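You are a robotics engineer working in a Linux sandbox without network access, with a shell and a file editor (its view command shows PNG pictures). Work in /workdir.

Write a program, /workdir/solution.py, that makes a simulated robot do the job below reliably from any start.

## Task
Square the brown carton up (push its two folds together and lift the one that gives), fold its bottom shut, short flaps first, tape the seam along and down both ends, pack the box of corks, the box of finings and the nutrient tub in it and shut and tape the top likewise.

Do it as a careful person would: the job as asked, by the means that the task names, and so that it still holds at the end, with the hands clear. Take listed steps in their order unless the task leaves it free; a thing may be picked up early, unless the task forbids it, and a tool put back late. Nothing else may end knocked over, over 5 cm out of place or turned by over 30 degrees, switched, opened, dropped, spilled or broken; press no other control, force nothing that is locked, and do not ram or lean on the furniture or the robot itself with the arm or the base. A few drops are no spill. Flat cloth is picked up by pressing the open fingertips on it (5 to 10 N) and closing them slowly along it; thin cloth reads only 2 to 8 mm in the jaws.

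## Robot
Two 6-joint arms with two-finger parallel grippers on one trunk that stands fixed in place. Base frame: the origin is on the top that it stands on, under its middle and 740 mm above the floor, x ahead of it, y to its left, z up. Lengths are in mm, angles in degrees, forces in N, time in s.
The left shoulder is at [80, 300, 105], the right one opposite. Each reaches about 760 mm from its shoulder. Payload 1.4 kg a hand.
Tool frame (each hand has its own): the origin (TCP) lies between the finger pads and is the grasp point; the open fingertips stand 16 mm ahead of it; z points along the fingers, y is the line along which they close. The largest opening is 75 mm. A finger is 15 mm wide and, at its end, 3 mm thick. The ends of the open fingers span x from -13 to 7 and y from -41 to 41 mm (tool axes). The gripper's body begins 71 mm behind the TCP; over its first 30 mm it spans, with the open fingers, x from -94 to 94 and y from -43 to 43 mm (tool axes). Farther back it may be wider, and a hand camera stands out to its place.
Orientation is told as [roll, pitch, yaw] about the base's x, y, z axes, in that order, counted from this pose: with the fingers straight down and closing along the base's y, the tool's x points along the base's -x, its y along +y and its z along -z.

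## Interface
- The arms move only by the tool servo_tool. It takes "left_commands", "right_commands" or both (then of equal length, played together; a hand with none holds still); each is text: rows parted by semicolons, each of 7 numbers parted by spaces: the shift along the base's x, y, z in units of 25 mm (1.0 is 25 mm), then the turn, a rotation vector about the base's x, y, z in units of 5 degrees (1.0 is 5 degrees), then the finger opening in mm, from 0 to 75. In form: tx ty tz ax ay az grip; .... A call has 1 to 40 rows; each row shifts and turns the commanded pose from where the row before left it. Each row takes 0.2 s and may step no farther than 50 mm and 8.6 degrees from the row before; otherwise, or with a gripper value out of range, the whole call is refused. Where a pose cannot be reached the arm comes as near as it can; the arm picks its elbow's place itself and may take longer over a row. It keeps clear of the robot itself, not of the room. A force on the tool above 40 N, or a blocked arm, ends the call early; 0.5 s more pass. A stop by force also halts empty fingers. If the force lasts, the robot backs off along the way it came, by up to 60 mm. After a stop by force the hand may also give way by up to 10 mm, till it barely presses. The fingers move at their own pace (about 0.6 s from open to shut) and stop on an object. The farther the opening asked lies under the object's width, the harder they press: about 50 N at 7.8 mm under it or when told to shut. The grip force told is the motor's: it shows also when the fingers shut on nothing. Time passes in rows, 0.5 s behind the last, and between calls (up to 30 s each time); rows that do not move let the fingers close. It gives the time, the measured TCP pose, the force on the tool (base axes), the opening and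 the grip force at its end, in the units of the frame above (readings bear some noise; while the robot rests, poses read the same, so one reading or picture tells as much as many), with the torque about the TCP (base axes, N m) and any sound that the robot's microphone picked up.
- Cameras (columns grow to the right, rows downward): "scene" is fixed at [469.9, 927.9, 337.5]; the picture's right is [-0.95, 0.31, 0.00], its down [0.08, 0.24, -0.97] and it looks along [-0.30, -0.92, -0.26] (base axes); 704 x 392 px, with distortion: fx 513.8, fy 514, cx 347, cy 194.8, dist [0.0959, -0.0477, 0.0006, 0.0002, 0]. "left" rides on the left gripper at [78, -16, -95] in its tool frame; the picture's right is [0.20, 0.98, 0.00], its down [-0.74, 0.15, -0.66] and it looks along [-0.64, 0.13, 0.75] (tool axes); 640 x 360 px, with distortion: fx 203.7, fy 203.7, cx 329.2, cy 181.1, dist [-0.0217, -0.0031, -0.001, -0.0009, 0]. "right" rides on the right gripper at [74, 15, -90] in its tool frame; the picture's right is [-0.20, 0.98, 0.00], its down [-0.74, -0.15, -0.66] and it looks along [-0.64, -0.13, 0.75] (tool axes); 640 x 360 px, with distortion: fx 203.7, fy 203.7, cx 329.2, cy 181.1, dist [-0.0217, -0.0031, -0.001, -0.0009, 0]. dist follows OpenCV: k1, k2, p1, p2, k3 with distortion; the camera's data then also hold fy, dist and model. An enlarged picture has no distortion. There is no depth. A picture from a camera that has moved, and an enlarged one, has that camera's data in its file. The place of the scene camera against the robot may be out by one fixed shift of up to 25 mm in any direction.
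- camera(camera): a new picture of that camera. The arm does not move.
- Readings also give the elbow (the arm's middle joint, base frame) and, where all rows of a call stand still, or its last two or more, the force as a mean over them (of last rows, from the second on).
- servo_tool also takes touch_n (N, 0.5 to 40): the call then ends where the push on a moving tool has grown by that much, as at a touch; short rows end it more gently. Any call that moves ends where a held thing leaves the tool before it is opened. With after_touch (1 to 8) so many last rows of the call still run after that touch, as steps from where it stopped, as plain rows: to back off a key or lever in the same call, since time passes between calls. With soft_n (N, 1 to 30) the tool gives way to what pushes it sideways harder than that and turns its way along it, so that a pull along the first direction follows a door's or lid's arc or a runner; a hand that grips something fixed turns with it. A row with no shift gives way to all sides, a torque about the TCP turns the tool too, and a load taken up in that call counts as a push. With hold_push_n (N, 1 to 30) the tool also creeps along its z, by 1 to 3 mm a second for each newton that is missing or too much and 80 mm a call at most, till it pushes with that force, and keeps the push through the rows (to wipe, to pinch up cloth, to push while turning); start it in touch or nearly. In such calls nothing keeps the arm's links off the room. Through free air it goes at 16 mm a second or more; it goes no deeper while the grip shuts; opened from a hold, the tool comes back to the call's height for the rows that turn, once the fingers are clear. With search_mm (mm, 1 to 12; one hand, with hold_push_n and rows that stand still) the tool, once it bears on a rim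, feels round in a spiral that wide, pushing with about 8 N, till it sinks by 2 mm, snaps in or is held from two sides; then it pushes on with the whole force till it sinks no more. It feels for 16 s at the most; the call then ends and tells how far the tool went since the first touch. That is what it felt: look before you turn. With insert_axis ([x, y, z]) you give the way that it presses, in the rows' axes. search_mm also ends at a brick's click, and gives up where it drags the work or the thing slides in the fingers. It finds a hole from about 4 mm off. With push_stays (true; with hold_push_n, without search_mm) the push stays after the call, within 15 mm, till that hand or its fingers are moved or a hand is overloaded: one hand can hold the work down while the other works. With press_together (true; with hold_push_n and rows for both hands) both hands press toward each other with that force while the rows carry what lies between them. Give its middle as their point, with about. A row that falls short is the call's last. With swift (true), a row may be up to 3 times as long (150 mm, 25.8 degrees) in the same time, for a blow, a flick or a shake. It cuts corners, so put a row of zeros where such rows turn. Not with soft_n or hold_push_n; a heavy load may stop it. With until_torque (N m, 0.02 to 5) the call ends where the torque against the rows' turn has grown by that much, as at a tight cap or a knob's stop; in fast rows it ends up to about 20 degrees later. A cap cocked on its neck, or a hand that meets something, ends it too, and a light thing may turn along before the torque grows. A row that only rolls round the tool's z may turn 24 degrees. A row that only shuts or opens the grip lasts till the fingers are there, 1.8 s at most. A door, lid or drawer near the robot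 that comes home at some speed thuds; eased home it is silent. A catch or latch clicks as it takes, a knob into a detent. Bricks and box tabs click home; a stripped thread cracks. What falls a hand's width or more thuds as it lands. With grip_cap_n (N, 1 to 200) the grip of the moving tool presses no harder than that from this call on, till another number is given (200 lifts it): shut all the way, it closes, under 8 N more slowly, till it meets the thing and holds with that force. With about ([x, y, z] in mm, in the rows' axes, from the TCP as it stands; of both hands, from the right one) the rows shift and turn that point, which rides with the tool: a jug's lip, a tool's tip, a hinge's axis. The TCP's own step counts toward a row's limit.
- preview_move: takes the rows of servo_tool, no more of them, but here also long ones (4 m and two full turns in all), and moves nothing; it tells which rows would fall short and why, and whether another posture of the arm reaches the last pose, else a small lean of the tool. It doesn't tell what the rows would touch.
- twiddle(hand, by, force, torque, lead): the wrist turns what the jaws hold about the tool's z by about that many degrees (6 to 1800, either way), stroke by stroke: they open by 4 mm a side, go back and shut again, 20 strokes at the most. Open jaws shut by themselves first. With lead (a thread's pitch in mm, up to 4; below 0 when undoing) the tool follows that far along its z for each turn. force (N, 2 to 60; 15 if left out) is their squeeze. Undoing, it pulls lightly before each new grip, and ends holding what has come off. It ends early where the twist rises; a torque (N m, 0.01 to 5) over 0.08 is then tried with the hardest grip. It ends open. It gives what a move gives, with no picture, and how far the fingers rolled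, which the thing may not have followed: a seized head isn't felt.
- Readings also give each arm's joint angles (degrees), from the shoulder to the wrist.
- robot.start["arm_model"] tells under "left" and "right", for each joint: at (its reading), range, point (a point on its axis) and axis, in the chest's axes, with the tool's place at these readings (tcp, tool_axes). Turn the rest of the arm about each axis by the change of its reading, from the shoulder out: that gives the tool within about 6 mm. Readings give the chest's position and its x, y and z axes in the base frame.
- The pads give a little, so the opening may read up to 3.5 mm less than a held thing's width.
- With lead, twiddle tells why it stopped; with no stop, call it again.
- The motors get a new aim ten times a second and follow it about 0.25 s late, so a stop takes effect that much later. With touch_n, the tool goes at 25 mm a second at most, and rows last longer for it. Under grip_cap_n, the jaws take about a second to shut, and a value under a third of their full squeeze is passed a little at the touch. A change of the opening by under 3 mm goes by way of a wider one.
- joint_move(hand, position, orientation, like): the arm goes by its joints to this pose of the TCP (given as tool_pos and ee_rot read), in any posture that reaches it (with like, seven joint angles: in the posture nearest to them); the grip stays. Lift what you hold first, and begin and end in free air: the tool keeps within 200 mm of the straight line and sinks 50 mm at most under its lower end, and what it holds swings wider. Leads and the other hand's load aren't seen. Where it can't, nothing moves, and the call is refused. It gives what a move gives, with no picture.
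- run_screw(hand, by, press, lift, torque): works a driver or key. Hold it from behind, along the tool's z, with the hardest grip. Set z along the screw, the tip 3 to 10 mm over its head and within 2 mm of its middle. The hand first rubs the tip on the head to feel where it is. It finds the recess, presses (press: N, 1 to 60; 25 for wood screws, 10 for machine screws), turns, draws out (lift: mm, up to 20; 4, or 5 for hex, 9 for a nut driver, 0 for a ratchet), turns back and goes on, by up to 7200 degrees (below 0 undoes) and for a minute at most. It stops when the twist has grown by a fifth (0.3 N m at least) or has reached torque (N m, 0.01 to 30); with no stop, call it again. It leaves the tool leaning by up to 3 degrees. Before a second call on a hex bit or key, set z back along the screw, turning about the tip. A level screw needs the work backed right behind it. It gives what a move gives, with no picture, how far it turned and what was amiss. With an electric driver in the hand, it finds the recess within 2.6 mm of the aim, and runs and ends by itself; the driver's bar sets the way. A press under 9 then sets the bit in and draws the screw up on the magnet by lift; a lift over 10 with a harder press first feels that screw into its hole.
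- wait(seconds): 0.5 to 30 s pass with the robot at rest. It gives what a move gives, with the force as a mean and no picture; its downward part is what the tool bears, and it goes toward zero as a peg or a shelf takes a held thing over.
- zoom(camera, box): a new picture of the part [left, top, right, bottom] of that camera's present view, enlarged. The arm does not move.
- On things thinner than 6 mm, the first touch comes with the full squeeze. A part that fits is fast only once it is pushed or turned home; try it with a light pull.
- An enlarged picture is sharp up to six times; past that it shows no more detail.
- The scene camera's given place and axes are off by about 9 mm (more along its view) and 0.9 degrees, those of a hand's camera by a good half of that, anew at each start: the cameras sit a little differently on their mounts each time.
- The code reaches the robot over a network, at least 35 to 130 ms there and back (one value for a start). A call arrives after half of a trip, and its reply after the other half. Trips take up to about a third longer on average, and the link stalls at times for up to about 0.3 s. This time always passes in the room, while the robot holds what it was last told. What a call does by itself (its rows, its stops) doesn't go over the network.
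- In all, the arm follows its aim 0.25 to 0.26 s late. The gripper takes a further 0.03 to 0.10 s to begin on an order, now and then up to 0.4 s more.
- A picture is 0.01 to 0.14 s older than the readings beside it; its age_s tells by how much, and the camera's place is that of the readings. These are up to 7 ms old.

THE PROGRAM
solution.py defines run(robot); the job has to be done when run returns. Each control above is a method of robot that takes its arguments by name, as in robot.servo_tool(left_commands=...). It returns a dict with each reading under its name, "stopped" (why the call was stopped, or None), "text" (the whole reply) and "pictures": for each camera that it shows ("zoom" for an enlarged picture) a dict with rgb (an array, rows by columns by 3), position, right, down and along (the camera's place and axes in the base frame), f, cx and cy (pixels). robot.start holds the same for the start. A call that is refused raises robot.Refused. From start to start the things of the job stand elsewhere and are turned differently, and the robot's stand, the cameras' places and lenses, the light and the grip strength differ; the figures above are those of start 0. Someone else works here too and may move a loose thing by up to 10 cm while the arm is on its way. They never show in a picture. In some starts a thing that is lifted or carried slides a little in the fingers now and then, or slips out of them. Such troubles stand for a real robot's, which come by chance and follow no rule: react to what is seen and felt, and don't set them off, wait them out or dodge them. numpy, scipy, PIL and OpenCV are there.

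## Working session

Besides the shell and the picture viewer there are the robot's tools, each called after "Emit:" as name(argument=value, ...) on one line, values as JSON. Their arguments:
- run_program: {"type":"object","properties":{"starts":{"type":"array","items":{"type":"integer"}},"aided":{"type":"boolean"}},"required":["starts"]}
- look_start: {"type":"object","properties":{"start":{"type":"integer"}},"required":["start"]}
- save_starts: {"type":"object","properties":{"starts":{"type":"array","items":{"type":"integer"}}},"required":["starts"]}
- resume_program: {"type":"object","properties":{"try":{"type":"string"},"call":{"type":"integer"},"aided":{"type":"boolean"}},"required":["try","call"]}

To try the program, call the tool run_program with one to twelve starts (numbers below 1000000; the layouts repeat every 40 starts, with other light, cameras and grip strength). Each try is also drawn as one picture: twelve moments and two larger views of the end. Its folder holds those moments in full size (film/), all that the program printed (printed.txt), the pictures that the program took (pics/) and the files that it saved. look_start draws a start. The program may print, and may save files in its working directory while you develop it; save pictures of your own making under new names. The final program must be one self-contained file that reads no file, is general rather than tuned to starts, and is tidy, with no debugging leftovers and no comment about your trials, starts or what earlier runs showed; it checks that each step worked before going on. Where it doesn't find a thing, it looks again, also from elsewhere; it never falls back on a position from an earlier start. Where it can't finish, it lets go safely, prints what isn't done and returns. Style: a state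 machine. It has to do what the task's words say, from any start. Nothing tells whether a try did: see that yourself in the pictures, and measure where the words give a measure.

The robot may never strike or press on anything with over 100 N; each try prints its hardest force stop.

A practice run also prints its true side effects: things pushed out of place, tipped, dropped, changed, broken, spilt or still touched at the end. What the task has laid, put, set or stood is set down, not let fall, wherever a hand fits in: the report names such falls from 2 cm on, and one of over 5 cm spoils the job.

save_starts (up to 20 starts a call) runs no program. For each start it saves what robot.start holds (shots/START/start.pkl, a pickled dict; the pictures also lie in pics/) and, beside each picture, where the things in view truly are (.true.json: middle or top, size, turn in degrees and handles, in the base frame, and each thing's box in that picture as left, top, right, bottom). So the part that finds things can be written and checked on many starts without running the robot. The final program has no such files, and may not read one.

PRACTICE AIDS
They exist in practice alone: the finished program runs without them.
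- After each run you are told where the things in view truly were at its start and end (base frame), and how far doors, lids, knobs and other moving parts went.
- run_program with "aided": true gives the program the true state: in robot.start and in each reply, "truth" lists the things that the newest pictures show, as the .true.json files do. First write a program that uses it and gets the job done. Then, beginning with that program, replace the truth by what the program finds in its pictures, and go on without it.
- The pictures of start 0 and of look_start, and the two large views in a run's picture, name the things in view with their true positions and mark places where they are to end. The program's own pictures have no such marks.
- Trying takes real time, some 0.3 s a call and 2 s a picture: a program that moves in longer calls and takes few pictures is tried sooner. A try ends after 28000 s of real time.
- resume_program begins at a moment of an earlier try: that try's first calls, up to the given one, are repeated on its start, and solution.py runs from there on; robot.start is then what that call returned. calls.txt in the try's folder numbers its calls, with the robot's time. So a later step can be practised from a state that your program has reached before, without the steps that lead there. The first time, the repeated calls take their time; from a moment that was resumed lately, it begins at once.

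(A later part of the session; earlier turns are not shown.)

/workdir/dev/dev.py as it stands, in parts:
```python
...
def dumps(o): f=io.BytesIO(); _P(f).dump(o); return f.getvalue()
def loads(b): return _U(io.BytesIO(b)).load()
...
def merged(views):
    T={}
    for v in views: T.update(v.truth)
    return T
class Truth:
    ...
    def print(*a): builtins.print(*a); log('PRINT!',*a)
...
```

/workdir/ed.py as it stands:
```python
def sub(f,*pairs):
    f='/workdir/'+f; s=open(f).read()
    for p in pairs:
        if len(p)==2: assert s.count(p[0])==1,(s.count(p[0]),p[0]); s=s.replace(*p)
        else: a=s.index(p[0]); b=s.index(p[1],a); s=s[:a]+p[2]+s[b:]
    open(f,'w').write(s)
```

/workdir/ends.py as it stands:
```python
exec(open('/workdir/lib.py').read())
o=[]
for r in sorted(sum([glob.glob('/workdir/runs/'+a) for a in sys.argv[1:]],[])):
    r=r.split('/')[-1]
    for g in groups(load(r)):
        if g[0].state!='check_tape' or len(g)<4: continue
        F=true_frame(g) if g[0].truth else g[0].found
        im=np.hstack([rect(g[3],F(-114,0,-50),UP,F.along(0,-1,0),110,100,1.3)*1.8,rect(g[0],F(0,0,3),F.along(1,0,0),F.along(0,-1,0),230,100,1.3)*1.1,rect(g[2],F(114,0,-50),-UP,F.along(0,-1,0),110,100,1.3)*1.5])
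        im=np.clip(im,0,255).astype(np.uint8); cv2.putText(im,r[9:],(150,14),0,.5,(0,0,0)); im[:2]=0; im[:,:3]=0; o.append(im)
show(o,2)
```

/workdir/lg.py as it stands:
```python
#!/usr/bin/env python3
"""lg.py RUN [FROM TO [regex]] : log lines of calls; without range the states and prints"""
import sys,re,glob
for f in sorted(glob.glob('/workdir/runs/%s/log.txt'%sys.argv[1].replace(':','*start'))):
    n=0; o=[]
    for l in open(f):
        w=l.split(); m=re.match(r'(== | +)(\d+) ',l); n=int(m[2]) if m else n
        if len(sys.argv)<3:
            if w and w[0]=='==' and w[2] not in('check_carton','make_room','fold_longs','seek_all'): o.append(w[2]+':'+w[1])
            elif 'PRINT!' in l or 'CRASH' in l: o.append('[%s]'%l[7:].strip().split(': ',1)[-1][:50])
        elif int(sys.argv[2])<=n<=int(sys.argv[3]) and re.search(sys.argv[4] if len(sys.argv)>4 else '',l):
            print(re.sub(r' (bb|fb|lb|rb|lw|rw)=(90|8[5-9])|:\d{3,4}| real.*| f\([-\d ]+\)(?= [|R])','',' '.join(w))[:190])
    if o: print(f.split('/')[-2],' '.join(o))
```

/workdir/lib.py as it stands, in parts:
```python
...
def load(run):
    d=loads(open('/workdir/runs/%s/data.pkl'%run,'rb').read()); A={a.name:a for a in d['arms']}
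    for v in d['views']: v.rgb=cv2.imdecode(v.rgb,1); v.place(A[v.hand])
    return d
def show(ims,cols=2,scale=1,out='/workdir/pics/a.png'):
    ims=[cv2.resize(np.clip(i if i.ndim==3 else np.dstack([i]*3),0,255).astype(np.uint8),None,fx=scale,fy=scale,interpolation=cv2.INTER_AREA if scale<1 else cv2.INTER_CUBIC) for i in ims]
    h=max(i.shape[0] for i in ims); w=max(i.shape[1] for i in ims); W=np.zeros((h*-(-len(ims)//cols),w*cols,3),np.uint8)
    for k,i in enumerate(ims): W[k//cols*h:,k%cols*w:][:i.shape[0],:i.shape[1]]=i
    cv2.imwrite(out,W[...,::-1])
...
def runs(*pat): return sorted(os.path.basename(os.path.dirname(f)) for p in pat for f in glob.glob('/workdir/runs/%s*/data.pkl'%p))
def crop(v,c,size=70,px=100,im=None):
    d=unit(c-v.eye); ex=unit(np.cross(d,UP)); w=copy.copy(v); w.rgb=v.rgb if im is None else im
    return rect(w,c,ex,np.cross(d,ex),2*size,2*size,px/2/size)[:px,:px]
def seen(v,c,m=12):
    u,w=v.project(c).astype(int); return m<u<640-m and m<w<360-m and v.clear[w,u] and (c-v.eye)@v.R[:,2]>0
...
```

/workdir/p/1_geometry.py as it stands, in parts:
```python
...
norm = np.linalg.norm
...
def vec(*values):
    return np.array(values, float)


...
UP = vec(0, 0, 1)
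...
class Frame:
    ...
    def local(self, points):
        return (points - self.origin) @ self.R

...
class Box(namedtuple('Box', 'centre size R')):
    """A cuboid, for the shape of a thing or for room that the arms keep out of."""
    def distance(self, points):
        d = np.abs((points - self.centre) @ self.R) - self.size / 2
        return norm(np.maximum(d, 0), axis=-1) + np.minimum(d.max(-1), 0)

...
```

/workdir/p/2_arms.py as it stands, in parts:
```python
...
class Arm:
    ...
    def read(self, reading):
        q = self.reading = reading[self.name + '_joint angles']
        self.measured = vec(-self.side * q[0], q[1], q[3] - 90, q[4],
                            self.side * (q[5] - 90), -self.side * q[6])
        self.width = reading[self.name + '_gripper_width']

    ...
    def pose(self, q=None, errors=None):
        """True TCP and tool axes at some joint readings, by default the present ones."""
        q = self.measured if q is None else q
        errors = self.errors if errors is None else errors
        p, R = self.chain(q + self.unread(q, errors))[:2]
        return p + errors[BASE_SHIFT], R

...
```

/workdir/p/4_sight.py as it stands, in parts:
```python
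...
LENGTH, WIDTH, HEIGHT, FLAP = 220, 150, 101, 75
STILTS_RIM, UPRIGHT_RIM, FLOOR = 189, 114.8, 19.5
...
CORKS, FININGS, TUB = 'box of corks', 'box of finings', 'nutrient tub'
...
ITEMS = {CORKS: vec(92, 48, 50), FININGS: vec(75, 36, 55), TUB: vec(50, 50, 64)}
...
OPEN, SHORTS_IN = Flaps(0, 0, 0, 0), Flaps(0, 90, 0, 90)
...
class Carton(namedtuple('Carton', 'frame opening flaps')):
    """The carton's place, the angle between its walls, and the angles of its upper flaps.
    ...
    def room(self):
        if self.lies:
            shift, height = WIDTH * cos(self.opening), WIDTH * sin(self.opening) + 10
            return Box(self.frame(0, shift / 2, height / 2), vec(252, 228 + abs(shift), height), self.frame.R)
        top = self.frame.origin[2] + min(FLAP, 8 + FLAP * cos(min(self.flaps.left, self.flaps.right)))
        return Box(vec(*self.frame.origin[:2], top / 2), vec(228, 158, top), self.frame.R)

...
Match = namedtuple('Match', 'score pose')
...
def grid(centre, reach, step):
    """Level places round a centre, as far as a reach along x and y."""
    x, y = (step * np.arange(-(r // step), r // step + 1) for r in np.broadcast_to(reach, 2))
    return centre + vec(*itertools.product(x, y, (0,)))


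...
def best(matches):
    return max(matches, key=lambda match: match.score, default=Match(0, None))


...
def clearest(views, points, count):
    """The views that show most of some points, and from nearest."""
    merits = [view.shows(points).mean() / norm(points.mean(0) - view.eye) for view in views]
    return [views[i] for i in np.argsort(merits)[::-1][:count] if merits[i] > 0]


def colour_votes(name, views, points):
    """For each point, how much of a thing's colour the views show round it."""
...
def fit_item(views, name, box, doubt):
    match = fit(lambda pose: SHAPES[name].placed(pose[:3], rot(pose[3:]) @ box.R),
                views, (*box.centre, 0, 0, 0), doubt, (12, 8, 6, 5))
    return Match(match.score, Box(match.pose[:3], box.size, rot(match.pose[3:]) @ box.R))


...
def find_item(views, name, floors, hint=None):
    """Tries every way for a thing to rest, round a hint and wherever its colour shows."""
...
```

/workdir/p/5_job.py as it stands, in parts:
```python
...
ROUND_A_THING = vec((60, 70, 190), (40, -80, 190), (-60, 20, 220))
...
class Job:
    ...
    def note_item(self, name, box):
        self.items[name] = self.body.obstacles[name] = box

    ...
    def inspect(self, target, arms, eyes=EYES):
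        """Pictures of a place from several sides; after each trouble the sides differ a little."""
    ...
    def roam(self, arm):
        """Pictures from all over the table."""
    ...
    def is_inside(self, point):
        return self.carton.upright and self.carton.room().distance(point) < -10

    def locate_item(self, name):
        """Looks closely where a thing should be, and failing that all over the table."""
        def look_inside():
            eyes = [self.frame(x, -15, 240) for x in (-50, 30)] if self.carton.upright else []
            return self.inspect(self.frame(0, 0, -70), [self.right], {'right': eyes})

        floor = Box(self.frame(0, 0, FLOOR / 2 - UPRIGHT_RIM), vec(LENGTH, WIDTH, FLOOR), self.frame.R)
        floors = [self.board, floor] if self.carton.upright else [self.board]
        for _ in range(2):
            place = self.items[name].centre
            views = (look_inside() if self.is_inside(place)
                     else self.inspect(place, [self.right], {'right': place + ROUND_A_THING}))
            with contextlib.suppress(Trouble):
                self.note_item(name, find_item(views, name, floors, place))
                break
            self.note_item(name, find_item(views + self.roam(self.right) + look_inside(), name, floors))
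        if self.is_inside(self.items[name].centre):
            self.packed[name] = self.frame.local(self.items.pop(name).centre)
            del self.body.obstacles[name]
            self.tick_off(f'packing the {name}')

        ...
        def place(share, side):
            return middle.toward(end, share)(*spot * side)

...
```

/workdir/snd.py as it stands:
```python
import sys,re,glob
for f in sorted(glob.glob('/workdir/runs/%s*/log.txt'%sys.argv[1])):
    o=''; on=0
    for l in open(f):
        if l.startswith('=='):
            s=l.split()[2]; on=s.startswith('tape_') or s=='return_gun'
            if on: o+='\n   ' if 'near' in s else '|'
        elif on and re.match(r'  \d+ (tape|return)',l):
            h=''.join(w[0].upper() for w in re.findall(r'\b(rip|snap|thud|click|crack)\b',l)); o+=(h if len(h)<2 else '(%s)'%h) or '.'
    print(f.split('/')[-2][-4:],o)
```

```bash
cd /workdir && grep -n "^def \|^class " p/4_sight.py | tr '\n' ' ' | sed 's/def //g' | cut -c1-2500; echo; sed -n '/^def find_item/,/^def refit_item/p' p/4_sight.py
```

```text
30:class Shape(namedtuple('Shape', 'points tangents solids')): 51:box_shape(box, spacing, axes=(0, 1, 2)): 61:drum_shape(centre, circles, spacing=10): 72:class Carton(namedtuple('Carton', 'frame opening flaps')): 132:trace(view, points, tangents): 138:agreement(edges, pixels, normals): 144:agreements(shape, views, slack=0, spacing=.01): 158:evidence(shape, views, spacing=.01): 162:sweep(shape, views, shifts, step): 174:grid(centre, reach, step): 180:fit(shape_at, views, pose, doubt, reaches=(24, 12, 6, 6)): 205:best(matches): 209:sure(match, least, name): 215:fit_level(shape, views, frame, reach): 221:search(shape, views, places, step, yaws, count): 232:clearest(views, points, count): 238:colour_votes(name, views, points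): 249:find_board(views): 256:fit_item(views, name, box, doubt): 262:refit_item(views, name, box): 268:find_item(views, name, floors, hint=None): 292:find_gun(views): 304:fit_held_gun(views, arm): 316:find_flat(views): 324:search_carton(views, guess, reach, turn, count): 331:flap_evidence(views, carton, flap): 342:find_flap(views, carton, flap, span=ANY_FOLD): 347:find_carton(views, frames): 372:carton_stays(views, carton): 384:bare_spots(views, frame): 

def find_item(views, name, floors, hint=None):
    """Tries every way for a thing to rest, round a hint and wherever its colour shows."""
    shape, size = SHAPES[name], ITEMS[name]
    points = np.vstack([grid(vec(310, -160, z), (260, 390), 10) for z in (30, 45, 60)])
    votes, matches = colour_votes(name, views, points), []
    if hint is not None:
        votes[norm(points - hint, axis=1).argmin()] = 1
    while votes.max() > .08 and len(matches) < 20 and best(matches).score < .52:
        spot = points[votes.argmax()]
        votes[norm(points - spot, axis=1) < 60] = 0
        near = clearest(views, grid(spot, 40, 20), 10)
        places, options = grid(spot * LEVEL, 36, 6), []
        for floor in floors:
            places[floor.distance(places + UP) < 0, 2] = floor.size[2]
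        for rest in (np.eye(3), rot_x(90), rot_y(90))[:2 if name == TUB else 3]:
            for yaw in range(0, 180 if name != TUB else 1 if rest[2, 2] > .5 else 360, 12):
                R, height = rot_z(yaw) @ rest, abs(rest[2]) @ size / 2 * UP
                scores = sweep(shape.placed(height, R), near, places, 6)
                options.append(Match(scores.max(), Box(places[scores.argmax()] + height, size, R)))
        for _, box in sorted(options, key=lambda option: -option.score)[:5]:
            matches.append(fit_item(near, name, box, (10, 10, 5, 6, 6, 10)))
    return sure(best(matches), .3 if hint is None else .48, name)


def find_gun(views):
    """The red hub of the tape roll tells where the gun lies, and the red handle how it is turned."""
    points = grid(vec(320, 420, GUN_HEIGHT + 24), (220, 290), 10)
    hub = points[colour_votes(GUN, views, points + grid(ZERO, 20, 20)[::2, None]).sum(0).argmax()]
    near = clearest(views, grid(hub, 120, 40), 10)
    handle = np.linspace((-175, -25, -13), (-75, -25, -13), 9)
    heading = colour_votes(GUN, near, hub + vec(*[handle @ rot_z(yaw).T for yaw in range(360)])).sum(1).argmax()
    match = search(SHAPES[GUN], near, grid(hub - 24 * UP, 56, 8), 8, heading + np.arange(-18, 19, 6), 3)
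    x, y, yaw = sure(match, .3, GUN)
    return Frame((x, y, GUN_HEIGHT), yaw)


def fit_held_gun(views, arm):
    """Origin and axes of the held tape gun in the tool frame."""
    def placing(slip):
        R = rot(slip[3:]) @ tool(180, 90).T
        return slip[:3] - R @ GUN_GRASP, R

    shape, hand = drum_shape(*TAPE_ROLL, 3), arm.pose(views[0].q)
    match = best(fit(lambda slip: shape.placed(*placing(slip)).placed(*hand), views, (x, 0, z, 0, 0, 0),
                     (10, 1, 8, 2, 2, 1), (4, 2, 1, 1)) for x in range(-21, 36, 7) for z in range(-8, 30, 7))
    return placing(sure(match, .25, GUN))


def find_flat(views):
    places = grid(vec(320, 170, BOARD_TOP), (130, 230), 14)
    shape = Carton(Frame((0, -WIDTH / 2, 0), 0), FLAT, OPEN).shape()
    match = search(shape, clearest(views, places, 14), places, 14, range(-180, 180, 5), 8)
    x, y, yaw = sure(match, .25, CARTON)
    return Carton(Frame(Frame((x, y, BOARD_TOP), yaw)(0, -WIDTH / 2, 0), yaw), FLAT, OPEN)


def search_carton(views, guess, reach, turn, count):
    shape = guess.at(0, 0, 0).shape()
    places, yaws = grid(guess.frame.origin * LEVEL, reach, 14), np.arange(-turn, turn + 1, 5)
    match = search(shape, views, places, 14, guess.frame.yaw + yaws, count)
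    return Match(match.score, guess.at(*match.pose))


def flap_evidence(views, carton, flap):
    """The carton's edges should show, and none should on the face of the flap."""
    shape = carton.shape()
    plate = shape.solids[3 * Flaps._fields.index(flap) + 1]
    spread = np.linspace(-.4, .4, 14)
    face = plate.centre + vec(*itertools.product(spread, (-.5, .5), spread)) * plate.size @ plate.R.T
    clutter = sum((norm(sample(view.edges, view.project(face[seen])), axis=1)**2 - .08).sum()
                  for view, seen in shape._replace(points=face).seen_in(views))
    return evidence(shape, views) - .5 * clutter


def find_flap(views, carton, flap, span=ANY_FOLD):
    """The carton with one of its flaps at the angle that suits the pictures best."""
    return max((carton.folded(**{flap: angle}) for angle in span[::-3]), key=partial(flap_evidence, views, flap=flap))


def find_carton(views, frames):
    """The carton near one of some frames, with the angles that its walls and upper flaps have.

    Each frame comes with the angles that the long flaps can have in it.
    """
    matches = []
    for frame, span in frames.items():
        if frame.origin[2] == BOARD_TOP:
            matches += [(search_carton(views, Carton(frame, opening, OPEN), 126, 40, 2), span)
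                        for opening in (FLAT, 20, 40, 55, 70, 87)]
        else:
            matches += [(search_carton(views, Carton(frame, 90, flaps), 126, 60, 3), span)
                        for flaps in (OPEN, SHORTS_IN, AJAR, SHUT) if flaps.left in span]
    (_, rough), span = max(matches, key=lambda match: match[0].score)
    for flap in () if rough.lies else 2 * ('left', 'right', 'far', 'near'):
        rough = find_flap(views, rough, flap, span if flap in ('left', 'right') else ANY_FOLD)

    def carton_at(pose):
        return Carton(rough.at(*pose[:3]).frame, pose[3], Flaps(*pose[4:]))

    start = *rough.frame.origin[:2], rough.frame.yaw, rough.opening, *rough.flaps
    doubt = (10, 10, 5, rough.opening / 5, .1, .1, .1, .1) if rough.lies else (10, 10, 5, 3, 5, 5, 5, 5)
    return carton_at(sure(fit(lambda pose: carton_at(pose).shape(), views, start, doubt, (14, 8, 6, 6)), .24, CARTON))


def carton_stays(views, carton):
    """Whether close pictures, which show only a part of the carton, fit the place that it had."""
    x, y, _ = carton.frame.origin
    here = fit_level(carton.at(0, 0, 0).shape(), views, Frame((x, y, 0), carton.frame.yaw), 10)
    found = carton.at(*here.pose)
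    if here.score < .26:
        rival = search_carton(views, carton, 112, 15, 4).pose
        if evidence(rival.shape(), views, 10) > 1.3 * evidence(found.shape(), views, 10):
            found = rival
    return here.score > .12 and found.frame.near(carton.frame, 12, 5)


def bare_spots(views, frame):
    """How many spots of the seam and of both ends are no deeper in colour than the card beside them."""
    spots = [(vec(x, 0, 3), UP) for x in range(-100, 101, 20)] + [
        (vec(end * (LENGTH / 2 + 4), 0, -depth), vec(end, 0, 0)) for end in (-1, 1) for depth in (10, 28, 46)]
    strips, bare = ((-52, -45, -38), (-12, 7, 12), (38, 45, 52)), 0
    brown = {view: view.tones()[..., 1:].sum(2) for view in views}
    for spot, out in spots:
        points = vec(*[[frame(*spot + shift * out[::-1] + (0, y, 0)) for y in strip for shift in (-4, 0, 4)]
                       for strip in strips])
        depths = [np.median(sample(brown[view], view.project(points)), 1) @ (-.5, 1, -.5)
                  for view in views if unit(frame.local(view.eye) - spot) @ out > .15 and view.shows(points).all()]
        bare += not depths or np.mean(depths) < .2
    return bare
```

```bash
cd /workdir && sed -n '/    def pack(self/,/^def run/p' p/5_job.py; sed -n '/^def colour_votes/,/^def find_board/p;/^def fit_item/,/^def find_item/p' p/4_sight.py; grep -n "COLOURS\|^SHAPES\|^ITEMS" -A3 p/4_sight.py | head -40; ./lg.py 071:4025 583 690 '^#|PRINT' | cut -c1-120; cat > t1.py <<'E'
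exec(open('lib.py').read())
d=load('071_start4025'); V=[v for v in d['views'] if 598<=v.n<=687 and v.hand=='right']
c=vec(323,39,40); print([(v.n,v.state[:4]) for v in V if seen(v,c)])
show([crop(v,c,110,300) for v in V if seen(v,c)][:12],4)
E
OMP_NUM_THREADS=1 python3 t1.py
```

```text
    def pack(self):
        body, arm, carton = self.body, self.right, self.frame
        tub_lies = TUB in self.items and abs(self.items[TUB].R[2, 2]) < .7
        name = next(name for name in ((FININGS, CORKS, TUB) if tub_lies else (TUB, CORKS, FININGS))
                    if name in self.items)
        body.move(self.left, self.left.rest)
        held = self.pick(name, packing=True)
        end_is_free = all(x > -45 for x, _, _ in self.packed.values())
        berth = 'left' if name == CORKS else 'end' if end_is_free else 'right'
        depth, forward = held.points()[:, 2].max(), held.points()[:, 0].max() if name != TUB else 25
        way = [arm.leaning(carton(-35, 0, FLAP + 35 + depth - held.centre[2]), tool(carton.yaw, 90), held.centre)]
        for x, y, z, tilt in BERTHS[berth]:
            lowest = FLOOR + 1 + depth * cos(tilt) + arm.width / 2 * abs(sin(tilt))
            place = carton(max(x, forward - 103), y, max(z, lowest) - UPRIGHT_RIM)
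            way.append(arm.leaning(place, carton.R @ rot_x(tilt) @ tool(0, 90)))
        body.move(arm, way[0])
        self.confirm(carton_stays(body.pictures(*body.arms), self.carton), CARTON)
        body.go(right=way[1:], step=15, turn_step=4, hold=1)
        self.expect_arrival([arm], 28, f'the {name} does not go down into the carton')
        body.go(right=Goal(grip=min(75, arm.width + (20 if berth == 'left' else 13))))
        arm.let_go()
        body.go(right=way[-2::-1], step=20, turn_step=5)
        self.items[name] = held.placed(way[-1].p, way[-1].R)
        self.locate_item(name)
        if name not in self.packed:
            raise Trouble(f'the {name} is not in the carton')
        return self.pack if self.items else self.check_carton


def run(robot):
def colour_votes(name, views, points):
    """For each point, how much of a thing's colour the views show round it."""
    total, count = 0, .5 + len(views) / 12
    for view in views:
        colour = np.clip(COLOURS[name](*cv2.split(view.tones())[1:]), 0, 1) * view.clear
        seen = view.shows(points)
        total += seen * np.sqrt(sample(blurred(colour, 4), view.project(points)))
        count += seen
    return total / count


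def find_board(views):
def fit_item(views, name, box, doubt):
    match = fit(lambda pose: SHAPES[name].placed(pose[:3], rot(pose[3:]) @ box.R),
                views, (*box.centre, 0, 0, 0), doubt, (12, 8, 6, 5))
    return Match(match.score, Box(match.pose[:3], box.size, rot(match.pose[3:]) @ box.R))


def refit_item(views, name, box):
    """Finds a thing that rests as it did, within a finger's breadth of where it was."""
    return best(fit_item(views, name, box._replace(centre=start), (8, 8, 1, 1, 1, 6))
                for start in grid(box.centre, 13, 13))


def find_item(views, name, floors, hint=None):
13:ITEMS = {CORKS: vec(92, 48, 50), FININGS: vec(75, 36, 55), TUB: vec(50, 50, 64)}
14-
15-# How much a pixel has of a thing's telling colour, from its red over green and green over blue.
16:COLOURS = {CORKS: lambda a, b: (.5 * b - a - .08) / .1,
17-           FININGS: lambda a, b: np.minimum(a - .5 * b - .2, b) / .15,
18-           TUB: lambda a, b: np.minimum(a, -b - .05) / .15,
19-           GUN: lambda a, b: np.minimum(a - b - .3, b + .1) / .2}
--
124:SHAPES = {CORKS: box_shape(Box(ZERO, ITEMS[CORKS], np.eye(3)), 7),
125-          FININGS: box_shape(Box(ZERO, ITEMS[FININGS], np.eye(3)), 7),
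126-          TUB: drum_shape(ZERO, ((25, 32), (25, 21), (23.5, -32))),
127-          GUN: drum_shape(*TAPE_ROLL) + box_shape(Box(vec(-88, -17, 0), vec(130, 21, 22), np.eye(3)), 7)}
--
242:        colour = np.clip(COLOURS[name](*cv2.split(view.tones())[1:]), 0, 1) * view.clear
243-        seen = view.shows(points)
244-        total += seen * np.sqrt(sample(blurred(colour, 4), view.project(points)))
245-        count += seen
PRINT! pack: the nutrient tub is not in the carton
PRINT! seek_all: the nutrient tub is not to be seen
[(604, 'pack'), (607, 'pack'), (618, 'seek'), (623, 'seek'), (635, 'seek'), (638, 'seek'), (641, 'seek'), (647, 'seek'), (650, 'seek'), (653, 'seek'), (656, 'seek'), (659, 'seek'), (668, 'seek'), (674, 'seek'), (677, 'seek'), (683, 'seek'), (686, 'seek')]
```

View /workdir/pics/a.png

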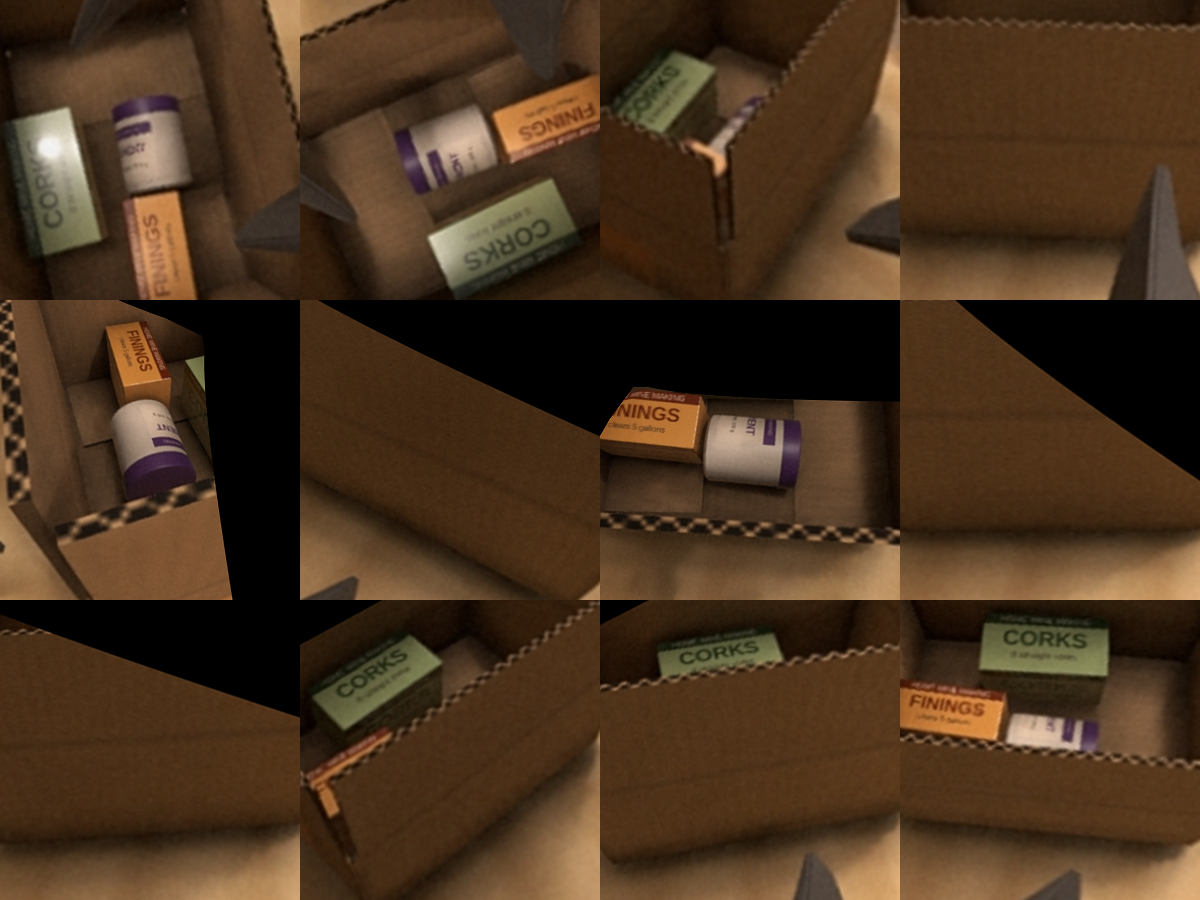

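```bash
cd /workdir && cat > t2.py <<'E'
exec(open('lib.py').read())
out=[]
for run in runs('07','067','066'):
    d=loads(open('runs/%s/data.pkl'%run,'rb').read()); A={a.name:a for a in d['arms']}
    V=[v for v in d['views'] if v.state=='pack' and v.hand=='right']
    for v in V: v.rgb=cv2.imdecode(v.rgb,1); v.place(A[v.hand])
    V=[v for v in V if v.eye[2]>300 and norm(v.eye[:2]-(315,30))<110]
    for a,b in zip(V,V[1:]):
        if b.n-a.n in (3,4):
            k=max(n for n in d['states'] if n<=a.n); job,_,T=loads(d['states'][k])[:3]
            if job.right.held: continue
            out.append((run,[a,b],job.frame,{n:vec(*T[n]['centre']) for n in ITEMS},merged([a,b])))
open('inside.pkl','wb').write(dumps(out)); print(len(out))
E
OMP_NUM_THREADS=1 python3 t2.py; cat > t3.py <<'E'
exec(open('lib.py').read())
out=loads(open('inside.pkl','rb').read()); res={}
for run,views,frame,T,M in out:
    pts=np.vstack([grid(vec(0,0,z-UPRIGHT_RIM),(100,60),10) for z in (40,55,70)])@frame.R.T+frame.origin
    for n in ITEMS:
        c=vec(*M[n]['centre']) if n in M else T[n]; ins=(np.abs(frame.local(c)[:2])<(110,75)).all()
        v=colour_votes(n,views,pts); res.setdefault((n,bool(ins)),[]).append((v.max(),norm((pts[v>.9*v.max()].mean(0)-c)[:2]) if ins else 0))
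for k,v in sorted(res.items()):
    v=np.array(v); print(k,len(v),np.percentile(v[:,0],[0,5,50,95,100]).round(2),v[:,1].max().round())
E
OMP_NUM_THREADS=1 python3 t3.py 2>&1 | grep -v Warn
```

```text
110
('box of corks', False) 36 [0.  0.  0.  0.  0.1] 0.0
('box of corks', True) 74 [0.4 0.5 0.7 0.7 0.8] 38.0
('box of finings', False) 64 [0.1 0.1 0.2 0.3 0.4] 0.0
('box of finings', True) 46 [0.1 0.2 0.4 0.5 0.5] 135.0
('nutrient tub', False) 8 [0. 0. 0. 0. 0.] 0.0
('nutrient tub', True) 102 [0.5 0.6 0.7 0.8 0.8] 32.0
```

```bash
cd /workdir && cat > t4.py <<'E'
exec(open('lib.py').read())
out=loads(open('inside.pkl','rb').read()); res={}
sure=lambda m,l,n:m
fi=[c.cell_contents for c in find_item.__closure__ if getattr(c.cell_contents,'__name__','')=='find_item'][0]
for run,views,frame,T,M in out:
    floor = Box(frame(0, 0, FLOOR / 2 - UPRIGHT_RIM), vec(LENGTH, WIDTH, FLOOR), frame.R)
    for n in (FININGS,):
        c=vec(*M[n]['centre']) if n in M else T[n]; ins=(np.abs(frame.local(c)[:2])<(110,75)).all()
        m=fi(views,n,[floor],c+(8,-8,0) if ins else frame(0,-25,-70))
        res.setdefault((n,bool(ins)),[]).append((m.score*100,norm((m.pose.centre-c)[:2]) if ins else (np.abs(frame.local(m.pose.centre)[:2])<(100,65)).all()))
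for k,v in sorted(res.items()):
    print(k,sorted((int(a),int(b)) for a,b in v)[::1 if k[1] else -1][:14])
E
time OMP_NUM_THREADS=1 python3 t4.py 2>&1 | grep -v Warn
```

```text
Traceback (most recent call last):
  File "/workdir/t4.py", line 4, in <module>
    fi=[c.cell_contents for c in find_item.__closure__ if getattr(c.cell_contents,'__name__','')=='find_item'][0]
                                 ^^^^^^^^^^^^^^^^^^^^^
TypeError: 'NoneType' object is not iterable
real	0m0.395s
user	0m0.264s
sys	0m0.131s
```

```bash
cd /workdir && sed -i 's/^fi=.*/fi=find_item/' t4.py; time OMP_NUM_THREADS=1 python3 t4.py 2>&1 | grep -v Warn
```

```text
('box of finings', False) [(79, 1), (77, 1), (77, 1), (75, 1), (73, 1), (70, 1), (64, 1), (55, 0), (42, 1), (41, 1), (38, 0), (37, 1), (37, 1), (35, 1)]
('box of finings', True) [(44, 38), (54, 0), (54, 8), (56, 2), (59, 1), (59, 2), (60, 4), (62, 0), (62, 7), (64, 2), (65, 3), (66, 3), (66, 3), (66, 9)]
real	0m35.397s
user	0m34.202s
sys	0m1.150s
```

```bash
cd /workdir && cat >> t4.py <<'E'
E
sed -i 's/^        res.setdefault/        if (m.score>.5)!=ins: print(run,views[0].n,ins,round(m.score,2),m.pose.centre.round(),c,n in M,[M[k]["centre"] for k in (CORKS,TUB) if k in M])\n        res.setdefault/' t4.py; OMP_NUM_THREADS=1 python3 t4.py 2>&1 | grep -v Warn | head -12
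```

```text
066_start3008 466 False 0.79 [300.  79.  47.] [ 424. -323.   18.] True [[305.0, 84.0, 44.0], [241.0, 21.0, 51.0]]
066_start3013 543 False 0.77 [302.  84.  48.] [ 336. -326.   28.] True [[307.0, 91.0, 44.0], [246.0, 25.0, 51.0]]
067_start3027 460 False 0.56 [ 223. -333.   28.] [ 224. -321.   40.] True [[224.0, -432.0, 25.0], [249.0, 20.0, 51.0]]
070_start3007 447 False 0.64 [303.  71.  48.] [ 356. -323.   28.] True [[306.0, 75.0, 43.0], [250.0, 12.0, 51.0]]
070_start3011 482 False 0.74 [304.  76.  48.] [ 349. -323.   40.] True [[307.0, 79.0, 44.0], [247.0, 19.0, 51.0]]
070_start3031 592 False 0.78 [305.  80.  47.] [ 349. -325.   28.] True [[310.0, 86.0, 44.0], [250.0, 27.0, 51.0]]
071_start4013 611 True 0.44 [304.  50.  45.] [327.  19.  45.] True [[301.0, 90.0, 44.0], [243.0, 24.0, 51.0]]
071_start4019 445 False 0.75 [303.  79.  47.] [ 338. -322.   28.] True [[307.0, 85.0, 44.0], [245.0, 21.0, 51.0]]
071_start4030 445 False 0.71 [305.  79.  46.] [ 347. -319.   28.] True [[309.0, 85.0, 44.0], [250.0, 23.0, 51.0]]
('box of finings', False) [(79, 1), (77, 1), (77, 1), (75, 1), (73, 1), (70, 1), (64, 1), (55, 0), (42, 1), (41, 1), (38, 0), (37, 1), (37, 1), (35, 1)]
('box of finings', True) [(44, 38), (54, 0), (54, 8), (56, 2), (59, 1), (59, 2), (60, 4), (62, 0), (62, 7), (64, 2), (65, 3), (66, 3), (66, 3), (66, 9)]
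```

```bash
cd /workdir && python3 - <<'E'
from ed import sub
sub('p/4_sight.py',("""            matches.append(fit_item(near, name, box, (10, 10, 5, 6, 6, 10)))
    return sure(best(matches), .3 if hint is None else .48, name)
""","""            score, box = fit_item(near, name, box, (10, 10, 5, 6, 6, 10))
            top = vec(*box.centre[:2], box.points()[:, 2].max())
            is_corks = name != CORKS and colour_votes(CORKS, near, top[None])[0] > .3
            matches.append(Match(0 if is_corks else score, box))
    return sure(best(matches), .3 if hint is None else .48, name)


def find_packed(views, name, frame):
    \"\"\"Roughly where a thing lies in the open carton, if its colour stands out from the card and shows there.\"\"\"
    if views and name != FININGS:
        points = vec(*[frame(*point) for z in (40, 55, 70) for point in grid((z - UPRIGHT_RIM) * UP, (100, 60), 10)])
        votes = colour_votes(name, views, points)
        if votes.max() > .35:
            return Box(points[votes > .9 * votes.max()].mean(0), ITEMS[name], frame.R)
    return None
"""))
sub('p/5_job.py',("""            place = self.items[name].centre
            views = (look_inside() if self.is_inside(place)
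                     else self.inspect(place, [self.right], {'right': place + ROUND_A_THING}))
            with contextlib.suppress(Trouble):
                self.note_item(name, find_item(views, name, floors, place))
                break
            self.note_item(name, find_item(views + self.roam(self.right) + look_inside(), name, floors))
""","""            place = self.items[name].centre
            inner = look_inside() if self.is_inside(place) else []
            views = inner or self.inspect(place, [self.right], {'right': place + ROUND_A_THING})
            with contextlib.suppress(Trouble):
                self.note_item(name, find_packed(inner, name, self.frame) or find_item(views, name, floors, place))
                break
            inner = [] if inner else look_inside()
            self.note_item(name, find_packed(inner, name, self.frame)
                           or find_item(views + inner + self.roam(self.right), name, floors))
"""))
E
sed -n '/^class Carton/,/^SHAPES/p' p/4_sight.py | sed -n '/def room/,/^$/p'; grep -n "^class Box" -A6 p/1_geometry.py;  grep -n "UPRIGHT_RIM.*=\|^LENGTH" p/*.py | head -3
cat >> t4.py <<'E'
for n in (TUB,CORKS):
    o=[]
    for run,views,frame,T,M in out:
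        b=find_packed(views,n,frame); c=vec(*M[n]['centre']) if n in M else T[n]; ins=(np.abs(frame.local(c)[:2])<(110,75)).all()
        if bool(b)!=ins: print('WRONG',run,n)
        if b: o.append(Carton(frame,90,OPEN).room().distance(b.centre))
    print(n,max(o))
E
OMP_NUM_THREADS=1 python3 t4.py 2>&1 | grep -v Warn | head -12
```

```text
    def room(self):
        if self.lies:
            shift, height = WIDTH * cos(self.opening), WIDTH * sin(self.opening) + 10
            return Box(self.frame(0, shift / 2, height / 2), vec(252, 228 + abs(shift), height), self.frame.R)
        top = self.frame.origin[2] + min(FLAP, 8 + FLAP * cos(min(self.flaps.left, self.flaps.right)))
        return Box(vec(*self.frame.origin[:2], top / 2), vec(228, 158, top), self.frame.R)

117:class Box(namedtuple('Box', 'centre size R')):
118-    """A cuboid, for the shape of a thing or for room that the arms keep out of."""
119-
120-    def distance(self, points):
121-        d = np.abs((points - self.centre) @ self.R) - self.size / 2
122-        return norm(np.maximum(d, 0), axis=-1) + np.minimum(d.max(-1), 0)
123-
p/4_sight.py:5:LENGTH, WIDTH, HEIGHT, FLAP = 220, 150, 101, 75
p/4_sight.py:6:STILTS_RIM, UPRIGHT_RIM, FLOOR = 189, 114.8, 19.5
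p/5_job.py:31:LENGTHWISE = Frame((323, 52, STILTS_RIM), 13)
066_start3013 543 False 0.77 [302.  84.  48.] [ 336. -326.   28.] True [[307.0, 91.0, 44.0], [246.0, 25.0, 51.0]]
067_start3027 460 False 0.56 [ 223. -333.   28.] [ 224. -321.   40.] True [[224.0, -432.0, 25.0], [249.0, 20.0, 51.0]]
070_start3031 592 False 0.78 [305.  80.  47.] [ 349. -325.   28.] True [[310.0, 86.0, 44.0], [250.0, 27.0, 51.0]]
071_start4013 611 True 0.44 [304.  50.  45.] [327.  19.  45.] True [[301.0, 90.0, 44.0], [243.0, 24.0, 51.0]]
071_start4030 445 False 0.71 [305.  79.  46.] [ 347. -319.   28.] True [[309.0, 85.0, 44.0], [250.0, 23.0, 51.0]]
('box of finings', False) [(77, 1), (77, 1), (70, 1), (55, 0), (42, 1), (41, 1), (38, 0), (37, 1), (37, 1), (35, 1), (35, 1), (35, 1), (35, 1), (34, 1)]
('box of finings', True) [(44, 38), (54, 0), (54, 8), (56, 2), (59, 1), (59, 2), (60, 4), (62, 0), (62, 7), (64, 2), (65, 3), (66, 3), (66, 3), (66, 9)]
nutrient tub -23.999999999999986
box of corks -20.24999999999997
```

```bash
cd /workdir && python3 - <<'E'
from ed import sub
sub('p/4_sight.py',("colour_votes(CORKS, near, top[None])[0] > .3","colour_votes(CORKS, near, grid(top, 16, 8)).mean() > .2"),("top = vec(*box.centre[:2], box.points()[:, 2].max())","top = box.centre + 12 * UP"))
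E
OMP_NUM_THREADS=1 python3 t4.py 2>&1 | grep -v Warn | head -5; cat > t5.py <<'E'
exec(open('lib.py').read())
o={n:[] for n in ITEMS}
for run in runs('07','067','066','062','061'):
    d=loads(open('runs/%s/data.pkl'%run,'rb').read()); A={a.name:a for a in d['arms']}
    V=[v for v in d['views'] if v.state=='survey']
    for v in V: v.rgb=cv2.imdecode(v.rgb,1); v.place(A[v.hand])
    M=merged(V)
    for n in ITEMS:
        c=vec(*M[n]['centre']); near=clearest(V,grid(c,40,20),10)
        o[n].append(colour_votes(CORKS,near,grid(c+12*UP,16,8)).mean())
for n in o: print(n,len(o[n]),['%.2f'%x for x in np.sort(o[n])[[0,1,-3,-2,-1]]])
E
time OMP_NUM_THREADS=1 python3 t5.py
```

```text
067_start3027 460 False 0.56 [ 223. -333.   28.] [ 224. -321.   40.] True [[224.0, -432.0, 25.0], [249.0, 20.0, 51.0]]
071_start4013 611 True 0.44 [304.  50.  45.] [327.  19.  45.] True [[301.0, 90.0, 44.0], [243.0, 24.0, 51.0]]
('box of finings', False) [(55, 0), (42, 1), (41, 1), (38, 0), (37, 1), (37, 1), (37, 1), (35, 1), (35, 1), (35, 1), (35, 1), (34, 1), (34, 1), (34, 1)]
('box of finings', True) [(44, 38), (54, 0), (54, 8), (56, 2), (59, 1), (59, 2), (60, 4), (62, 0), (62, 7), (64, 2), (65, 3), (66, 3), (66, 3), (66, 9)]
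nutrient tub -23.999999999999986
box of corks 58 ['0.68', '0.69', '0.88', '0.88', '0.88']
box of finings 58 ['0.00', '0.00', '0.04', '0.07', '0.10']
nutrient tub 58 ['0.00', '0.00', '0.00', '0.00', '0.00']
real	0m21.983s
user	0m15.578s
sys	0m4.012s
```

```bash
cd /workdir && OMP_NUM_THREADS=1 python3 ends.py '071_start40*' 2>&1 | tail -15; for s in 4029 4030 4013 4014 4016 4019 4035 4039 4010 4036; do python3 snd.py 071_start$s | cut -c1-250 | tr '\n' ' ' | cut -c1-330; echo; done
```

```text
4029     ......RRR......|R..R..R.RRRR(RR)RR.|......RRR...S..|.    ....R.(SR)RR.....|R..RR...RR(RR)RRRR..|.....RR.R(SR)R.S..|. 

4030     ......RRR..R......|.....R...R.R.RRR(RR)RR.|.....RRR...S..|.    ....R.(SR)RR.......|R...R....R....R.R(RR)RRRR.|......RRR(SR).RS(RS).|. 

4013     ......RR.R.............|.R.R.R..RRRR(RR)R.R|.....RRR...S..|.    ....R.(SR)R.R....|R.R.R...RRR(RR)RRR.|.....RRR(SR)R.S..|. 

4014     ......RRR.....|R..R.R..RRRR(RR)R.R|.....R.RR...S..|.    ....R.(SR)RR.....|R..R.R...RR(RR)RRRR.|.....R..(RSR)R.S..|. 

4016     ......RRR...............|R..R..R.RRRR(RR)RR.|.....RRR...S..|.    ....R.(SR)RR.....|R.R.R...RRR(RR)RRR.|.....RRR(SR)R.S..|. 

4019     ......RR.R.......|R..R...RR(RR)R(RR)RR.R|.....RRR...S..|.    ....R.(SR)R.R........|R.R.R...RRR(RR)RRR..|.....RRR(SR)R.S..|. 

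4035     .......RR......|R..R.R..RRRR(RR)R.R|.....RRR...S..|.    ....R.(SR)R.R....|R.R.R...RRRRRRR.|.....RRR(SR)R.S..|. 

4039     ......RRR.....|R...R...RRRRR(RR)RR.|......RRR...S..|.    ....R.(SR)RR.....|R..R.R...RRR(RR)RRR.|.....RRR(SR)R.S..|. 

4010     ......RR.R....|R..R.R..RRRR(RR)RR.|.....RRR...S..|.    ....R.(SR)RR.........|R.R.R...RRR(RR)RRR.|.....RRR(SR)R.S..|. 

4036     ......RRR.....|R..R...RRRRR(RR)R.R|.....RRR...S..|.    ....R.(SR)RR.....|R..RR...(RR)RR(RR)RR.R.|.....RRR(SR)R.S..|. 
```

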